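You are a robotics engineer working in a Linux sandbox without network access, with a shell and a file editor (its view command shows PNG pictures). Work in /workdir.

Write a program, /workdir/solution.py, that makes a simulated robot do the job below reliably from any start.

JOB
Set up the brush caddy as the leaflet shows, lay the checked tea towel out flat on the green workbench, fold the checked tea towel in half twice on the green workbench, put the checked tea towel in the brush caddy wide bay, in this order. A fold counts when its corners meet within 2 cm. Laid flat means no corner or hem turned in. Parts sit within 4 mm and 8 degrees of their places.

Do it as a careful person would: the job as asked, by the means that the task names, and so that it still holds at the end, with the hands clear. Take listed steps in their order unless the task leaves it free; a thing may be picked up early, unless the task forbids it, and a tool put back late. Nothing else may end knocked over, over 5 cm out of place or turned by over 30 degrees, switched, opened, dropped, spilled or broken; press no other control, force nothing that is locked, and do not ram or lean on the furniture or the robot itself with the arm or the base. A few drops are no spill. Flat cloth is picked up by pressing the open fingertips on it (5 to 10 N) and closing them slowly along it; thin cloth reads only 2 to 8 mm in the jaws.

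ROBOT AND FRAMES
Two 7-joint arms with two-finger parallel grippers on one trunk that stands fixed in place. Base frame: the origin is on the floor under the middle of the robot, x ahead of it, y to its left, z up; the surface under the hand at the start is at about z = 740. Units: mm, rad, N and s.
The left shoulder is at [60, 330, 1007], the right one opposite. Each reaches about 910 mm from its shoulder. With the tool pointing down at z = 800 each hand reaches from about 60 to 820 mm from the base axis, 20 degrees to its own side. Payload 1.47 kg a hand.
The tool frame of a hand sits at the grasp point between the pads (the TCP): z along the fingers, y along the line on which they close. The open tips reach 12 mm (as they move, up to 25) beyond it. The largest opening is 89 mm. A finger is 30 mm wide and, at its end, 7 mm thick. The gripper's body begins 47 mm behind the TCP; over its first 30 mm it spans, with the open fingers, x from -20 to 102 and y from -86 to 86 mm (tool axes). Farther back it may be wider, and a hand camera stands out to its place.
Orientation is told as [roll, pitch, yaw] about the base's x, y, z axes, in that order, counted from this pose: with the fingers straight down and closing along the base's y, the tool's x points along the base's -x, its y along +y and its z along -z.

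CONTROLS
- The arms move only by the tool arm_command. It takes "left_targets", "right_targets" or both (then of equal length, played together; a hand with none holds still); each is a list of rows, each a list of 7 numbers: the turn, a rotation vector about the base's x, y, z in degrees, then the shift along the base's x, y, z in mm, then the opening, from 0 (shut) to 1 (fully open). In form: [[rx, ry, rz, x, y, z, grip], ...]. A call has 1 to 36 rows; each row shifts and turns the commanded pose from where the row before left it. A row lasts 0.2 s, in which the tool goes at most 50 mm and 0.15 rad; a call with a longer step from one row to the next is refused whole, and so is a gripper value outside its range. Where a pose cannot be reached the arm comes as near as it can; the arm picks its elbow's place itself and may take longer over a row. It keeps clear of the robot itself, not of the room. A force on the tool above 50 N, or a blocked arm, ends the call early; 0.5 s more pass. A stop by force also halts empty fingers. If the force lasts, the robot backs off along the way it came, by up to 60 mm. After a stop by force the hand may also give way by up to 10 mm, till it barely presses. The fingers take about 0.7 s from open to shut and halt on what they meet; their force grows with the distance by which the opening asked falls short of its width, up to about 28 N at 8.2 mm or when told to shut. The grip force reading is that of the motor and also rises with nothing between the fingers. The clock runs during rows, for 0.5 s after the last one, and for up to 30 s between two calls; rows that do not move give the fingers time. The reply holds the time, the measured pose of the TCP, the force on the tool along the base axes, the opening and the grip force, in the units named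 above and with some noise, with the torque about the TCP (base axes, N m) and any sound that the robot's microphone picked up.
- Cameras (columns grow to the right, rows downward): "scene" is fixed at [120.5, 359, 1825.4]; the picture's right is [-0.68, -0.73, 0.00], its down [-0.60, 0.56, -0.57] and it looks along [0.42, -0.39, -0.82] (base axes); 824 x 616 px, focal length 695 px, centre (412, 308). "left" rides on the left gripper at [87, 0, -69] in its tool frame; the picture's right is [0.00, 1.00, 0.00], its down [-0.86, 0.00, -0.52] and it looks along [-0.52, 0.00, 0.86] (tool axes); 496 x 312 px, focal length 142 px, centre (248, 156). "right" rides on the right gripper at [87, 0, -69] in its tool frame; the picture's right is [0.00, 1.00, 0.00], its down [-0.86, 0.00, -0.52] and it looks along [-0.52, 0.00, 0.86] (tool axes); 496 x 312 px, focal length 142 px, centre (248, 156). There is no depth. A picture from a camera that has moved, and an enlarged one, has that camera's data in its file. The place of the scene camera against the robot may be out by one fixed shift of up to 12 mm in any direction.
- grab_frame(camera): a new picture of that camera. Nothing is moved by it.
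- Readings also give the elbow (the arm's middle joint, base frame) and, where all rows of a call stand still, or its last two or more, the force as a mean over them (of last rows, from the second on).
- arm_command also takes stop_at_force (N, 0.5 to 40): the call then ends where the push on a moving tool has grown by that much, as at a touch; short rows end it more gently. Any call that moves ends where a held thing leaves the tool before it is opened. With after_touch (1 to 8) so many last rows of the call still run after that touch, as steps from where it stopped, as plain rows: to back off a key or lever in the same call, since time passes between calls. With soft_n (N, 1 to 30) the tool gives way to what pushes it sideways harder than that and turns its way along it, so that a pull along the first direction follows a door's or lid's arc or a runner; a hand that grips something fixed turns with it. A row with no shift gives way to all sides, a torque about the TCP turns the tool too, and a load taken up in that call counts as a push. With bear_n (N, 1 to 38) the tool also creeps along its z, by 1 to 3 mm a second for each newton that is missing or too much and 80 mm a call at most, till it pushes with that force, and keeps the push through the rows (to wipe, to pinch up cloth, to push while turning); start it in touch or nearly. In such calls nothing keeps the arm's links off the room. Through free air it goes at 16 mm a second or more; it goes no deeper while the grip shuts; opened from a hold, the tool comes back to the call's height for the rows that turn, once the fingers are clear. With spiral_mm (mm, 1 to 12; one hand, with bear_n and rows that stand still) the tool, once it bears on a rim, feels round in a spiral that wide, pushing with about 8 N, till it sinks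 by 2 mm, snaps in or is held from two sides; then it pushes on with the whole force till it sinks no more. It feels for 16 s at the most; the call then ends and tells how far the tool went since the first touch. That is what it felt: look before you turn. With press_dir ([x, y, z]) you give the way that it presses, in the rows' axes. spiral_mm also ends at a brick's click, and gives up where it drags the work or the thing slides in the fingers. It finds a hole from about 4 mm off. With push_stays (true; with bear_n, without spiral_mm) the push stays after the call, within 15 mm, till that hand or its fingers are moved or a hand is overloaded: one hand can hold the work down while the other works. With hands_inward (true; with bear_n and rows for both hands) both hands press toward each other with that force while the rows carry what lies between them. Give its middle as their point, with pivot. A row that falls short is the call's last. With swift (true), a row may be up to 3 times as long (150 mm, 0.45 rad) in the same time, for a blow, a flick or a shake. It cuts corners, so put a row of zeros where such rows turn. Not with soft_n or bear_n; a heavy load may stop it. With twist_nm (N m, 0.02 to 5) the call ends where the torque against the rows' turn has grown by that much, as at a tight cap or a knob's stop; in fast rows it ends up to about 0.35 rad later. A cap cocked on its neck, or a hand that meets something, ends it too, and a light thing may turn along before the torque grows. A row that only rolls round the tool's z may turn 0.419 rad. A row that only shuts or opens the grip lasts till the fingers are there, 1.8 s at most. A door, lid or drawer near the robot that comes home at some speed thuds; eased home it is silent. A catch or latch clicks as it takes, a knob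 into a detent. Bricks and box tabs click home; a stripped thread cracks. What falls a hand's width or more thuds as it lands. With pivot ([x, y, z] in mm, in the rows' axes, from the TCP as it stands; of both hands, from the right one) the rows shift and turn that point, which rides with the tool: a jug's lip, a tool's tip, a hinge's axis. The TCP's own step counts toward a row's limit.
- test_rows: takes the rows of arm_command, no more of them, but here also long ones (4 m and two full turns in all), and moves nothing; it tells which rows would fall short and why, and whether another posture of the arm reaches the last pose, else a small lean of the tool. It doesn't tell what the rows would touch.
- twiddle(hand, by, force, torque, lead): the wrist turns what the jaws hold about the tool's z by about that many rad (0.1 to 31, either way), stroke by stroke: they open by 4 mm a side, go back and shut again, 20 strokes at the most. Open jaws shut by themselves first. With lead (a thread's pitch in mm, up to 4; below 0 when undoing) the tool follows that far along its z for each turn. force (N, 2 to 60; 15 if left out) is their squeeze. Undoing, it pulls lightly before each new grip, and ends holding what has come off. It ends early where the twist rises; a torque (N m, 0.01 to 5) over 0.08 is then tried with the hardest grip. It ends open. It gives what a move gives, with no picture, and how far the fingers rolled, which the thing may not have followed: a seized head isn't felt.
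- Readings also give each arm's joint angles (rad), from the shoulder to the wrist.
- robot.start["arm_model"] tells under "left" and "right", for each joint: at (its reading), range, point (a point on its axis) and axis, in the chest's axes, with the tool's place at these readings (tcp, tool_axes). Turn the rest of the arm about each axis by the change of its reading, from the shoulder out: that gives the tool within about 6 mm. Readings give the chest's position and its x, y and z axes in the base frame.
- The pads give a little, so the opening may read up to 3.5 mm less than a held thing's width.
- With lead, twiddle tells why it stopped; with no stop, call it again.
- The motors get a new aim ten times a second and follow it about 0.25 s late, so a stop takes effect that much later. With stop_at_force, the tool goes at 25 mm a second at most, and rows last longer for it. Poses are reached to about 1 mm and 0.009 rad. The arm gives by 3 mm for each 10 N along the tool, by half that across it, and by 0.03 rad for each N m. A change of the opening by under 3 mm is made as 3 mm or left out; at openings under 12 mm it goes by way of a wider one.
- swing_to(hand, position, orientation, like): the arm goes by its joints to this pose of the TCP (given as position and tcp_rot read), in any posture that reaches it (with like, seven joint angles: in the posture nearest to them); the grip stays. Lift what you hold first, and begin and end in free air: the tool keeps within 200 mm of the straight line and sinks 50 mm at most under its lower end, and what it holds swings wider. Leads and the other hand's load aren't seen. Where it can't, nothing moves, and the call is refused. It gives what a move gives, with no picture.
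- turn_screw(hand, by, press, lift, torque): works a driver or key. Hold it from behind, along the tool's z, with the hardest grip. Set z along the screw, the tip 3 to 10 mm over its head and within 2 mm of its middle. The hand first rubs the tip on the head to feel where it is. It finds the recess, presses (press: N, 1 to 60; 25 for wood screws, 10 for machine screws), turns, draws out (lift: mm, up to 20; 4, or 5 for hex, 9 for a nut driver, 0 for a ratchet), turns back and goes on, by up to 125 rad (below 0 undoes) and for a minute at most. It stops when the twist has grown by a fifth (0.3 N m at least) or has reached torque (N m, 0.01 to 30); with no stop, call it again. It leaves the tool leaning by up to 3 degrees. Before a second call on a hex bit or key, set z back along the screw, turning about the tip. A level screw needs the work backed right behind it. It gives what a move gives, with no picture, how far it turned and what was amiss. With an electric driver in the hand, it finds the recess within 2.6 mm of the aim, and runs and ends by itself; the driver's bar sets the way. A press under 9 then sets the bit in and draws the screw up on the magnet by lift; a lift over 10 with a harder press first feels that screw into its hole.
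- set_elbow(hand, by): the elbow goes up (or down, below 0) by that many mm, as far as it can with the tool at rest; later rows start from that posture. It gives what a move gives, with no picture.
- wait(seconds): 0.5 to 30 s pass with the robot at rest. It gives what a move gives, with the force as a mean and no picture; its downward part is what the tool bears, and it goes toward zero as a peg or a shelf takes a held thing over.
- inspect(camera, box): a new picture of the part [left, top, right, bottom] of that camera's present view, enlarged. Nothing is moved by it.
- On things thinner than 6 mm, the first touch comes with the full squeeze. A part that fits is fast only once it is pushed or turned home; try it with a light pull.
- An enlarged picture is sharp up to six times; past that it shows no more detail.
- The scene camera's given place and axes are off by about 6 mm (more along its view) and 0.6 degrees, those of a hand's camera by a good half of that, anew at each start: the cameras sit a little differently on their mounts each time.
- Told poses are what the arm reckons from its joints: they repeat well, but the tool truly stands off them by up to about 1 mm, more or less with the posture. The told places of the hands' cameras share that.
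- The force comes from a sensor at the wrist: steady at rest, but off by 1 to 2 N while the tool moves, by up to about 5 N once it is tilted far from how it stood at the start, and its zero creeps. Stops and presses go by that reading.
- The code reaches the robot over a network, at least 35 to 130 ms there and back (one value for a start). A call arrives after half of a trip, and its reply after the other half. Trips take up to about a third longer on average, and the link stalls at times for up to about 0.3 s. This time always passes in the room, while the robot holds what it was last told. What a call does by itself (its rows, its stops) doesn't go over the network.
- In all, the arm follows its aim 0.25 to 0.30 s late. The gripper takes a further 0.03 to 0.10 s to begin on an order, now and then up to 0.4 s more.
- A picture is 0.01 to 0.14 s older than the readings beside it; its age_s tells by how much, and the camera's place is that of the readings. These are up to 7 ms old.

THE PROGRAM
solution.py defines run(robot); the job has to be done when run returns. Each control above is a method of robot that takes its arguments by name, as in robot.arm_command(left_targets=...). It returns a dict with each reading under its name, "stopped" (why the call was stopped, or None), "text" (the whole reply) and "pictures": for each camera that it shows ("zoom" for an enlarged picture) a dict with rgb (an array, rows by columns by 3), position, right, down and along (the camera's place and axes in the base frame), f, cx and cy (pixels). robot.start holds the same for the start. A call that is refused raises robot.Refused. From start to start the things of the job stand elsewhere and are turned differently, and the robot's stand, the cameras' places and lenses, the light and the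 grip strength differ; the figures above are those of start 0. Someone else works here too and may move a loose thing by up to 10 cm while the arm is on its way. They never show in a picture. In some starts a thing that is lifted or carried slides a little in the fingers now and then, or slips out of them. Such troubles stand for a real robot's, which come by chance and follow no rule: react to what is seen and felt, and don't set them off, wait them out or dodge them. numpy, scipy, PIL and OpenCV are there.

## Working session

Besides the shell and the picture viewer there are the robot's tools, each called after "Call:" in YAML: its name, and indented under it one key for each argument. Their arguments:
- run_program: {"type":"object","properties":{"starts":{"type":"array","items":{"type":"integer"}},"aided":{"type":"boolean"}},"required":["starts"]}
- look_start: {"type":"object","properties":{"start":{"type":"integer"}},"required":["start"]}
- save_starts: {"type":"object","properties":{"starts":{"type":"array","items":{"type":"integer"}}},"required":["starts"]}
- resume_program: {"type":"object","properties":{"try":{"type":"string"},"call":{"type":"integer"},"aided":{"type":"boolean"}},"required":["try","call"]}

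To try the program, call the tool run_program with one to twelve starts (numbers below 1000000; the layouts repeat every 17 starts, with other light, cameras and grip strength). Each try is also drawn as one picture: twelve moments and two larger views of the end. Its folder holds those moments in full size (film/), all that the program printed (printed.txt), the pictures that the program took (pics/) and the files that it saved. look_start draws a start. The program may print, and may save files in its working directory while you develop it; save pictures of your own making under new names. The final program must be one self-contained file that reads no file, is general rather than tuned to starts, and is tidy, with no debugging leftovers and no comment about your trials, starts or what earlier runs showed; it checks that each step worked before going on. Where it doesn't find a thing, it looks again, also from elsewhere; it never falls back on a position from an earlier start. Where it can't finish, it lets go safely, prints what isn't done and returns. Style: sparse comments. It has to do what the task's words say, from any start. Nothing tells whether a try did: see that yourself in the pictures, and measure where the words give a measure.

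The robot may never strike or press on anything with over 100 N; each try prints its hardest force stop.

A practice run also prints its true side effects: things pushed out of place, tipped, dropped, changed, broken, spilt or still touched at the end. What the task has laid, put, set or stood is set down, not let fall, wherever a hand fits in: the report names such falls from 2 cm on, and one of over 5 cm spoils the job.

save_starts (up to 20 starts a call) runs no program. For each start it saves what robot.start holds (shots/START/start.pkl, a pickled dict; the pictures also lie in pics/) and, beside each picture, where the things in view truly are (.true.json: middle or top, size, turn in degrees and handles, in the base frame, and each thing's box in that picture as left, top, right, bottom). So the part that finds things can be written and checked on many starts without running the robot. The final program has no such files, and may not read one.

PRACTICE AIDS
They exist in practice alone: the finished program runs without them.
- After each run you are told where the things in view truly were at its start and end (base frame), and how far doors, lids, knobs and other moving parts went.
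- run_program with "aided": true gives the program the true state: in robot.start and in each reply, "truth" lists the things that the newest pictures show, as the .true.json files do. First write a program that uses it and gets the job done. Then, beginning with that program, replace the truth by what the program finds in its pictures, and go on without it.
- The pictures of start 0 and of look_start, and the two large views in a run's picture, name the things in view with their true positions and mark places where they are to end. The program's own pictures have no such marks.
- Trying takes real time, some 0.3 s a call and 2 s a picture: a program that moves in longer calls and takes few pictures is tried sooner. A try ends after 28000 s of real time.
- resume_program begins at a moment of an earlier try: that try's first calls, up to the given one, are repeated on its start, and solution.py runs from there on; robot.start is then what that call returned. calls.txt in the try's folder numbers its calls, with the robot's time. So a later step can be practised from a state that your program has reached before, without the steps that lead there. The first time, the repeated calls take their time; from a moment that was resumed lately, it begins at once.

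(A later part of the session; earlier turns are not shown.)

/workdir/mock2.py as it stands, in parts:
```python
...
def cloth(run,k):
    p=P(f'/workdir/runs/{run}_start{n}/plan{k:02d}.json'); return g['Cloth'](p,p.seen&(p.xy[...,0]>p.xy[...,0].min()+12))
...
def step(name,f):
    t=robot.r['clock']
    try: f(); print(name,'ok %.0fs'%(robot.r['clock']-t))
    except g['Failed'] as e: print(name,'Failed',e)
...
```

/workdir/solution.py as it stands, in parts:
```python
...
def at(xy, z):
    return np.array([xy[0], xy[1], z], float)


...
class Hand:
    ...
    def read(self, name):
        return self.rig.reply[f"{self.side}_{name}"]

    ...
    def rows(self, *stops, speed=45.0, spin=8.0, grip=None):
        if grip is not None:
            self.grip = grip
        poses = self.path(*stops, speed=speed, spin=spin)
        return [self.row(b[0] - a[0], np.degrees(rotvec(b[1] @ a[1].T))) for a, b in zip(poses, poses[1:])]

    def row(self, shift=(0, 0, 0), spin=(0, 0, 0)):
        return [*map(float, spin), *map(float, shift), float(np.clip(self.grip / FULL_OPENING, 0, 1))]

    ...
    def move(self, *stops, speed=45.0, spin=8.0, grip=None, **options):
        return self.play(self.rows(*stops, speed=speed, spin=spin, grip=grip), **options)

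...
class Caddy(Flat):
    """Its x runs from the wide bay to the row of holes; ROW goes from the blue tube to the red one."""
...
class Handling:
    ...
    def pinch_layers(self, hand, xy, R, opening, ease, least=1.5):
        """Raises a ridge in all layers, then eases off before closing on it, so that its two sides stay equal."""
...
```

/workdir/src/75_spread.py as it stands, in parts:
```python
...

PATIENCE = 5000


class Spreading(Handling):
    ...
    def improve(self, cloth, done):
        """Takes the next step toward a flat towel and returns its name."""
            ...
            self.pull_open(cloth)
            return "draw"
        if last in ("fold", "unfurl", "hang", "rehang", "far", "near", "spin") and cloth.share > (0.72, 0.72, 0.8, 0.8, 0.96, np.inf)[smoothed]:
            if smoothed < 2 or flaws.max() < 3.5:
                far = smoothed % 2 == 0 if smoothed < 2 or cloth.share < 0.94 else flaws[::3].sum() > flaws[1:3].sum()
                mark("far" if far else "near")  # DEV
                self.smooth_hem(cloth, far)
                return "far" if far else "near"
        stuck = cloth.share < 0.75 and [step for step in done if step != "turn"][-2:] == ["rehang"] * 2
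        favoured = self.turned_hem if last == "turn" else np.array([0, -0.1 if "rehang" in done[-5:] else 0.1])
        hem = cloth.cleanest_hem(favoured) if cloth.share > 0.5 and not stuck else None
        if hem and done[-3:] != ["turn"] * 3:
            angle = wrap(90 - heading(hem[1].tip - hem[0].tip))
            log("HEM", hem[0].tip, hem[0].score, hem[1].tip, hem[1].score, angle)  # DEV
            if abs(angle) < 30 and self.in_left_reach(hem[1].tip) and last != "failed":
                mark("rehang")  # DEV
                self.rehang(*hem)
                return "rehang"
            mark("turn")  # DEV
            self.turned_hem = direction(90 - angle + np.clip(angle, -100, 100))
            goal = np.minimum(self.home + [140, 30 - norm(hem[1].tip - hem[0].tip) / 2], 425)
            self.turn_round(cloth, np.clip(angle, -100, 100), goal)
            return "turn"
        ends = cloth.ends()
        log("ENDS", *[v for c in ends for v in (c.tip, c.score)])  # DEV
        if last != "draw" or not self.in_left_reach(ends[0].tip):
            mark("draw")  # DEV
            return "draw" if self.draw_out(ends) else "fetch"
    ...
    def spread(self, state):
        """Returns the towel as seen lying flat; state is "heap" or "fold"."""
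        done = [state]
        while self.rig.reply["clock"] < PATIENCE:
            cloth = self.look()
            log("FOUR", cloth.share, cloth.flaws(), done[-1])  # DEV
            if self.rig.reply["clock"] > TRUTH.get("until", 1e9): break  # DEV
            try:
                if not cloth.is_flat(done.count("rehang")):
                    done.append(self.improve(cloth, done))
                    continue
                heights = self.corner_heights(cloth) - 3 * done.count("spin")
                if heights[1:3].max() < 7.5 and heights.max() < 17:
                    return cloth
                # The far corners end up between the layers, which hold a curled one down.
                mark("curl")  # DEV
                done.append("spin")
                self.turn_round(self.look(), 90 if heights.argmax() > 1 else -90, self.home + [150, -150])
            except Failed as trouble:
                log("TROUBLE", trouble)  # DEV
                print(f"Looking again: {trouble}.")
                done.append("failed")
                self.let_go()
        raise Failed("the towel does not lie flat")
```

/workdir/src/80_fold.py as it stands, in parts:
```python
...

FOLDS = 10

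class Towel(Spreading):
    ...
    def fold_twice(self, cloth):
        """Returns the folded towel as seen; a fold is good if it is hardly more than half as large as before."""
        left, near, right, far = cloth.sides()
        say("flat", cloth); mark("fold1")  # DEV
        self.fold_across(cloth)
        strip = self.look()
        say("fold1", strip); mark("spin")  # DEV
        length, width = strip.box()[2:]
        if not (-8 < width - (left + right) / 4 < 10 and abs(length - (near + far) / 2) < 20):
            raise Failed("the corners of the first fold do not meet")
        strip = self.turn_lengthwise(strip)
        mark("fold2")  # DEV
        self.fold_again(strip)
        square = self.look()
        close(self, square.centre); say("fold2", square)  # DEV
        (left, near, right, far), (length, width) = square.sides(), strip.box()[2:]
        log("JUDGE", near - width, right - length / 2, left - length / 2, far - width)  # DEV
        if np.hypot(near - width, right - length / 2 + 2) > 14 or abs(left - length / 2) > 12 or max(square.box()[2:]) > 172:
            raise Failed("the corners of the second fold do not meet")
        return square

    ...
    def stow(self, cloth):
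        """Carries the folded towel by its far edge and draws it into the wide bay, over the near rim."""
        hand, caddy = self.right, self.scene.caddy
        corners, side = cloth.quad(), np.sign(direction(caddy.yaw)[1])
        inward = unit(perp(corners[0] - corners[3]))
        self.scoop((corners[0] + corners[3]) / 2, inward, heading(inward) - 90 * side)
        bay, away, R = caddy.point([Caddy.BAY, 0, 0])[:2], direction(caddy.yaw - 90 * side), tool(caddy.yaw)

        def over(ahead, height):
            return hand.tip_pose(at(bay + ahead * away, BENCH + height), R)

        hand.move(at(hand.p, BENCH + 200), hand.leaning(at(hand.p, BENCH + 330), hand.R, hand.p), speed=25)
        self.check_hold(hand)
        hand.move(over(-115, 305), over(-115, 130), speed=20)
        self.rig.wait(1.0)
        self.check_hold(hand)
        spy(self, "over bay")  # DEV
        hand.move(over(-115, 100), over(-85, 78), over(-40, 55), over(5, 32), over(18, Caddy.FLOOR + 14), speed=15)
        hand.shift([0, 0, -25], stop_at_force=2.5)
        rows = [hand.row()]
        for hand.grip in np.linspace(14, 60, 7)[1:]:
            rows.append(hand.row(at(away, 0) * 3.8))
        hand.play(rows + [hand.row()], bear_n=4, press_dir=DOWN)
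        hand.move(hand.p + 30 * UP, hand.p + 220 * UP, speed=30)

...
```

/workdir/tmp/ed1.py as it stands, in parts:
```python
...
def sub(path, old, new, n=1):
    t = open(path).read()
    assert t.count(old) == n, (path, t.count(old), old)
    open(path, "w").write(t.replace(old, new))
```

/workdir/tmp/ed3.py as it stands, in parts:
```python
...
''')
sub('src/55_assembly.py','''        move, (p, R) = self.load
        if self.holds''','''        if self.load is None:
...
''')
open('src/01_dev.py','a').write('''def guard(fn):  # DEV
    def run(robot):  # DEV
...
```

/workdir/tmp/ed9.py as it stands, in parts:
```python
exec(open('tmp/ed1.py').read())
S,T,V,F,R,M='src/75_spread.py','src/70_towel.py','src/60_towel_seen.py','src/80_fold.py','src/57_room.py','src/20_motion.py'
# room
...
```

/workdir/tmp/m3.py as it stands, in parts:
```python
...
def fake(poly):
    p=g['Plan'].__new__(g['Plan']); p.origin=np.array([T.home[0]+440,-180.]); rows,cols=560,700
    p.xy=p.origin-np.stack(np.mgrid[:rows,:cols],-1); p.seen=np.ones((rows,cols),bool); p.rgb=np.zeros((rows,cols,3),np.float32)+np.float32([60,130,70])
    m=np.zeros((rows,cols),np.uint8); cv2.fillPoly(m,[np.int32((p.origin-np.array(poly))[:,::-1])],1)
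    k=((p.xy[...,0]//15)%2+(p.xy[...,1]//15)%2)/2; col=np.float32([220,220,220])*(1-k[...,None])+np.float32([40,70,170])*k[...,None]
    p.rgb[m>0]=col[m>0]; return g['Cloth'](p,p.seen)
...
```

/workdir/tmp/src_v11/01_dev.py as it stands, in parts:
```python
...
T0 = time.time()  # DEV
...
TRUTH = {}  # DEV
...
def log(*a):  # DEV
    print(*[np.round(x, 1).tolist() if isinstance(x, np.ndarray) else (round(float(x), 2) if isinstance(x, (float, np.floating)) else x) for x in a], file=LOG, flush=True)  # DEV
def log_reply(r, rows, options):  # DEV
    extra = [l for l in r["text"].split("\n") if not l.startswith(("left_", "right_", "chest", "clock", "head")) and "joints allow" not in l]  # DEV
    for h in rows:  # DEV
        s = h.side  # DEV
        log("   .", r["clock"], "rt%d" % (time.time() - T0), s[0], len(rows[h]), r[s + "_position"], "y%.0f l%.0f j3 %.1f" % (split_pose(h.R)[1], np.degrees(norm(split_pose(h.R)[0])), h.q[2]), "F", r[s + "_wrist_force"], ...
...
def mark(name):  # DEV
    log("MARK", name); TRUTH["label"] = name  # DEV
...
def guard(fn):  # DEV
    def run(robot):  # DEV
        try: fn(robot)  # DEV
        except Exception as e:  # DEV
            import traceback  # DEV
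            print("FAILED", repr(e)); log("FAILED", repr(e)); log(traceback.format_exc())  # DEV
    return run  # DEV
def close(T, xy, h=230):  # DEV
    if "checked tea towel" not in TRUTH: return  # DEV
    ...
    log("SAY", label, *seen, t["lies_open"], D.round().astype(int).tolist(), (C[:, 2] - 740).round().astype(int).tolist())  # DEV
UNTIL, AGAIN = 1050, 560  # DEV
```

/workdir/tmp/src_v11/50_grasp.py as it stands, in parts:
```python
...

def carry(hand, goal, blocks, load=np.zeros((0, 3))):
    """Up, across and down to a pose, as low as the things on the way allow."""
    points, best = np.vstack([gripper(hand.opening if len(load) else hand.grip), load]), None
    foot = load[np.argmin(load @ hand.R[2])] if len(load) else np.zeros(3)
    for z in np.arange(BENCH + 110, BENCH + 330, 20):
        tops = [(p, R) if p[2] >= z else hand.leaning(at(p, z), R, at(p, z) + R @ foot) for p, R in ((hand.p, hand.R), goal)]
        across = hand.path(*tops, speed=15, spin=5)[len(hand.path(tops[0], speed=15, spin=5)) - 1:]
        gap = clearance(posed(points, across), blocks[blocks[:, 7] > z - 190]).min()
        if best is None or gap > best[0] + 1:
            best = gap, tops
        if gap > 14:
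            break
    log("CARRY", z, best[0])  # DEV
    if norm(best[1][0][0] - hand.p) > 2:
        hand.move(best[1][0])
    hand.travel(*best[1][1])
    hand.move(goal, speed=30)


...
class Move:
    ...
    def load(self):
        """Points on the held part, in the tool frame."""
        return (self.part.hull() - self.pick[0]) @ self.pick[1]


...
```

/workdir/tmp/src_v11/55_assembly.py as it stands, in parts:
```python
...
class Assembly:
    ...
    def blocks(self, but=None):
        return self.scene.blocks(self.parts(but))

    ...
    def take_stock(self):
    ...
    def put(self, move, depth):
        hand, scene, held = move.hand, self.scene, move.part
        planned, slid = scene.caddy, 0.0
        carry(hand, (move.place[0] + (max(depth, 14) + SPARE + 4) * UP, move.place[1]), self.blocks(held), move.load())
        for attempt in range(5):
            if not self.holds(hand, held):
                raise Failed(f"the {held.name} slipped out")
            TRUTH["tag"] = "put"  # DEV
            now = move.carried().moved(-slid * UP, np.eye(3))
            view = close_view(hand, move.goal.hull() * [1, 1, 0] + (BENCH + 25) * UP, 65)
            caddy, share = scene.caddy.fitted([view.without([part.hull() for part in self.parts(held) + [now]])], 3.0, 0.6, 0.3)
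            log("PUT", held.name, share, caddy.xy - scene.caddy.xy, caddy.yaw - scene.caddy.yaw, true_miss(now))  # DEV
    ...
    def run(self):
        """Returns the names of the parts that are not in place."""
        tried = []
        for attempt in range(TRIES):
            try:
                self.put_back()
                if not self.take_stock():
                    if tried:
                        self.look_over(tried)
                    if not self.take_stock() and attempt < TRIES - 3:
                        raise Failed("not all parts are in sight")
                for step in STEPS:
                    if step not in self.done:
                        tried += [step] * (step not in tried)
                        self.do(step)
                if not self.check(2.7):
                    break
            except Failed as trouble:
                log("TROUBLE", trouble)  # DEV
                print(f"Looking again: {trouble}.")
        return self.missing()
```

```bash
cd /workdir && cp -r src tmp/src_v12 && python3 - <<'E'
exec(open('tmp/ed1.py').read())
sub('src/50_grasp.py','def carry(hand, goal, blocks, load=np.zeros((0, 3))):','def carry(hand, goal, blocks, load=np.zeros((0, 3)), margin=14):')
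sub('src/50_grasp.py','if gap > 14:','if gap > margin:')
sub('src/55_assembly.py','''move.place[1]), self.blocks(held), move.load())''','''move.place[1]), self.blocks(held), move.load(),
              30 if isinstance(held, Handle) else 14)''')
sub('src/55_assembly.py','''                if not self.take_stock():
                    if tried:''','''                if attempt > 1 or not self.take_stock():
                    if tried:''')
sub('src/75_spread.py','''PATIENCE = 5000

''','''PATIENCE = 10000


def steps_since(done, *names):
    return list(itertools.takewhile(lambda step: step not in names, done[::-1]))

''')
sub('src/75_spread.py','''stuck = cloth.share < 0.75 and [step for step in done if step != "turn"][-2:] == ["rehang"] * 2''','''stuck = steps_since(done, "unfurl", "hang").count("rehang") > 1''')
sub('src/75_spread.py','''        if hem and done[-3:] != ["turn"] * 3:
''','''        if hem:
''')
sub('src/75_spread.py','''                return "rehang"
            mark("turn")''','''                return "rehang"
        if hem and steps_since(done, "unfurl", "hang", "rehang").count("turn") < 3:
            mark("turn")''')
sub('src/80_fold.py','FOLDS = 10','FOLDS = 20')
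sub('src/80_fold.py','over(18, Caddy.FLOOR + 14)','over(32, Caddy.FLOOR + 14)')
sub('src/80_fold.py','''np.linspace(14, 60, 7)[1:]:
            rows.append(hand.row(at(away, 0) * 3.8))''','''np.linspace(14, 48, 7)[1:]:
            rows.append(hand.row(at(away, 0) * 2.8))''')
# development only: time limits, and every fold is stowed
sub('src/80_fold.py','''        if np.hypot(near - width''','''        if np.hypot(near - width, right - length / 2 + 2) < 30: return square  # DEV
        if np.hypot(near - width''')
sub('src/75_spread.py','''> TRUTH.get("until", 1e9): break''','''> TRUTH.get("until", 1e9) or time.time() - T0 > 1850: break''')
sub('src/01_dev.py','UNTIL, AGAIN = 1050, 560','UNTIL, AGAIN = 1050, 0')
sub('src/01_dev.py','''def log_reply(r, rows, options):  # DEV
''','''def log_reply(r, rows, options):  # DEV
    if time.time() - T0 > 2550: raise RuntimeError("wall clock")  # DEV
''')
E
python3 build.py --final && python3 tmp/lint.py | head -2 && cp solution.py tmp/final_v2.py && diff tmp/final_v1.py tmp/final_v2.py; python3 build.py && cat > tmp/m5.py <<'E'
exec(open('/workdir/tmp/m3.py').read().split("T.pinch_layers.__func__")[0])
calls=[]
for name in ('rehang','turn_round','smooth_hem','pull_open'): setattr(T,name,lambda *a:None)
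T.draw_out=lambda e:True; T.unfurl=lambda e:True
for c in (full,fake([h+[-10,-150],h+[140,-300],h+[340,-100],h+[190,50]]),fake([h+[0,-150],h+[200,-350],h+[400,-150],h+[200,50]])):
    done=['heap','draw','unfurl']
    for _ in range(22): done.append(T.improve(c,done))
    print(round(c.share,2),' '.join(done))
step('stow',lambda:T.stow(stack))
E
timeout 100 python3 mock2.py 85 tmp/m5.py | tail -5; grep -m2 -o "rt[0-9]*" runs/102_start110/log.txt; grep -o "rt[0-9]*" runs/102_start110/log.txt | tail -1
```

```text
2455 lines
undefined set()
unused defs []
1158c1158
< def carry(hand, goal, blocks, load=np.zeros((0, 3))):
---
> def carry(hand, goal, blocks, load=np.zeros((0, 3)), margin=14):
1168c1168
<         if gap > 14:
---
>         if gap > margin:
1380c1380,1381
<         carry(hand, (move.place[0] + (max(depth, 14) + SPARE + 4) * UP, move.place[1]), self.blocks(held), move.load())
---
>         carry(hand, (move.place[0] + (max(depth, 14) + SPARE + 4) * UP, move.place[1]), self.blocks(held), move.load(),
>               30 if isinstance(held, Handle) else 14)
1532c1533
<                 if not self.take_stock():
---
>                 if attempt > 1 or not self.take_stock():
2093c2094,2098
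< PATIENCE = 5000
---
> PATIENCE = 10000
> 
> 
> def steps_since(done, *names):
>     return list(itertools.takewhile(lambda step: step not in names, done[::-1]))
2237c2242
<         stuck = cloth.share < 0.75 and [step for step in done if step != "turn"][-2:] == ["rehang"] * 2
---
>         stuck = steps_since(done, "unfurl", "hang").count("rehang") > 1
2240c2245
<         if hem and done[-3:] != ["turn"] * 3:
---
>         if hem:
2244a2250
>         if hem and steps_since(done, "unfurl", "hang", "rehang").count("turn") < 3:
2278c2284
< FOLDS = 10
---
> FOLDS = 20
2381c2387
<         hand.move(over(-115, 100), over(-85, 78), over(-40, 55), over(5, 32), over(18, Caddy.FLOOR + 14), speed=15)
---
>         hand.move(over(-115, 100), over(-85, 78), over(-40, 55), over(5, 32), over(32, Caddy.FLOOR + 14), speed=15)
2384,2385c2390,2391
<         for hand.grip in np.linspace(14, 60, 7)[1:]:
<             rows.append(hand.row(at(away, 0) * 3.8))
---
>         for hand.grip in np.linspace(14, 48, 7)[1:]:
>             rows.append(hand.row(at(away, 0) * 2.8))
2621 lines
start 85 front 252 home [ 285. -245.] back 678
0.98 heap draw unfurl far near near near near turn rehang far near near near near turn rehang far near near near near draw unfurl far
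0.64 heap draw unfurl draw unfurl draw unfurl draw unfurl draw unfurl draw unfurl draw unfurl draw unfurl draw unfurl draw unfurl draw unfurl draw unfurl
0.86 heap draw unfurl far near draw unfurl far near draw unfurl far near draw unfurl far near draw unfurl far near draw unfurl far near
stow ok 28s
rt0
rt4
rt3566
```

```bash
cd /workdir && python3 - <<'E'
exec(open('tmp/ed1.py').read())
sub('src/55_assembly.py','if attempt > 1 or not self.take_stock():','if not self.take_stock() or attempt > 1:')
sub('src/01_dev.py','''log(traceback.format_exc())  # DEV
''','''log(traceback.format_exc())  # DEV
        raise RuntimeError("end of the time-limited experiment; this build is not the program")  # DEV
''')
E
python3 build.py --final && cp solution.py tmp/final_v2.py && python3 build.py
```

```text
2455 lines
2622 lines
```

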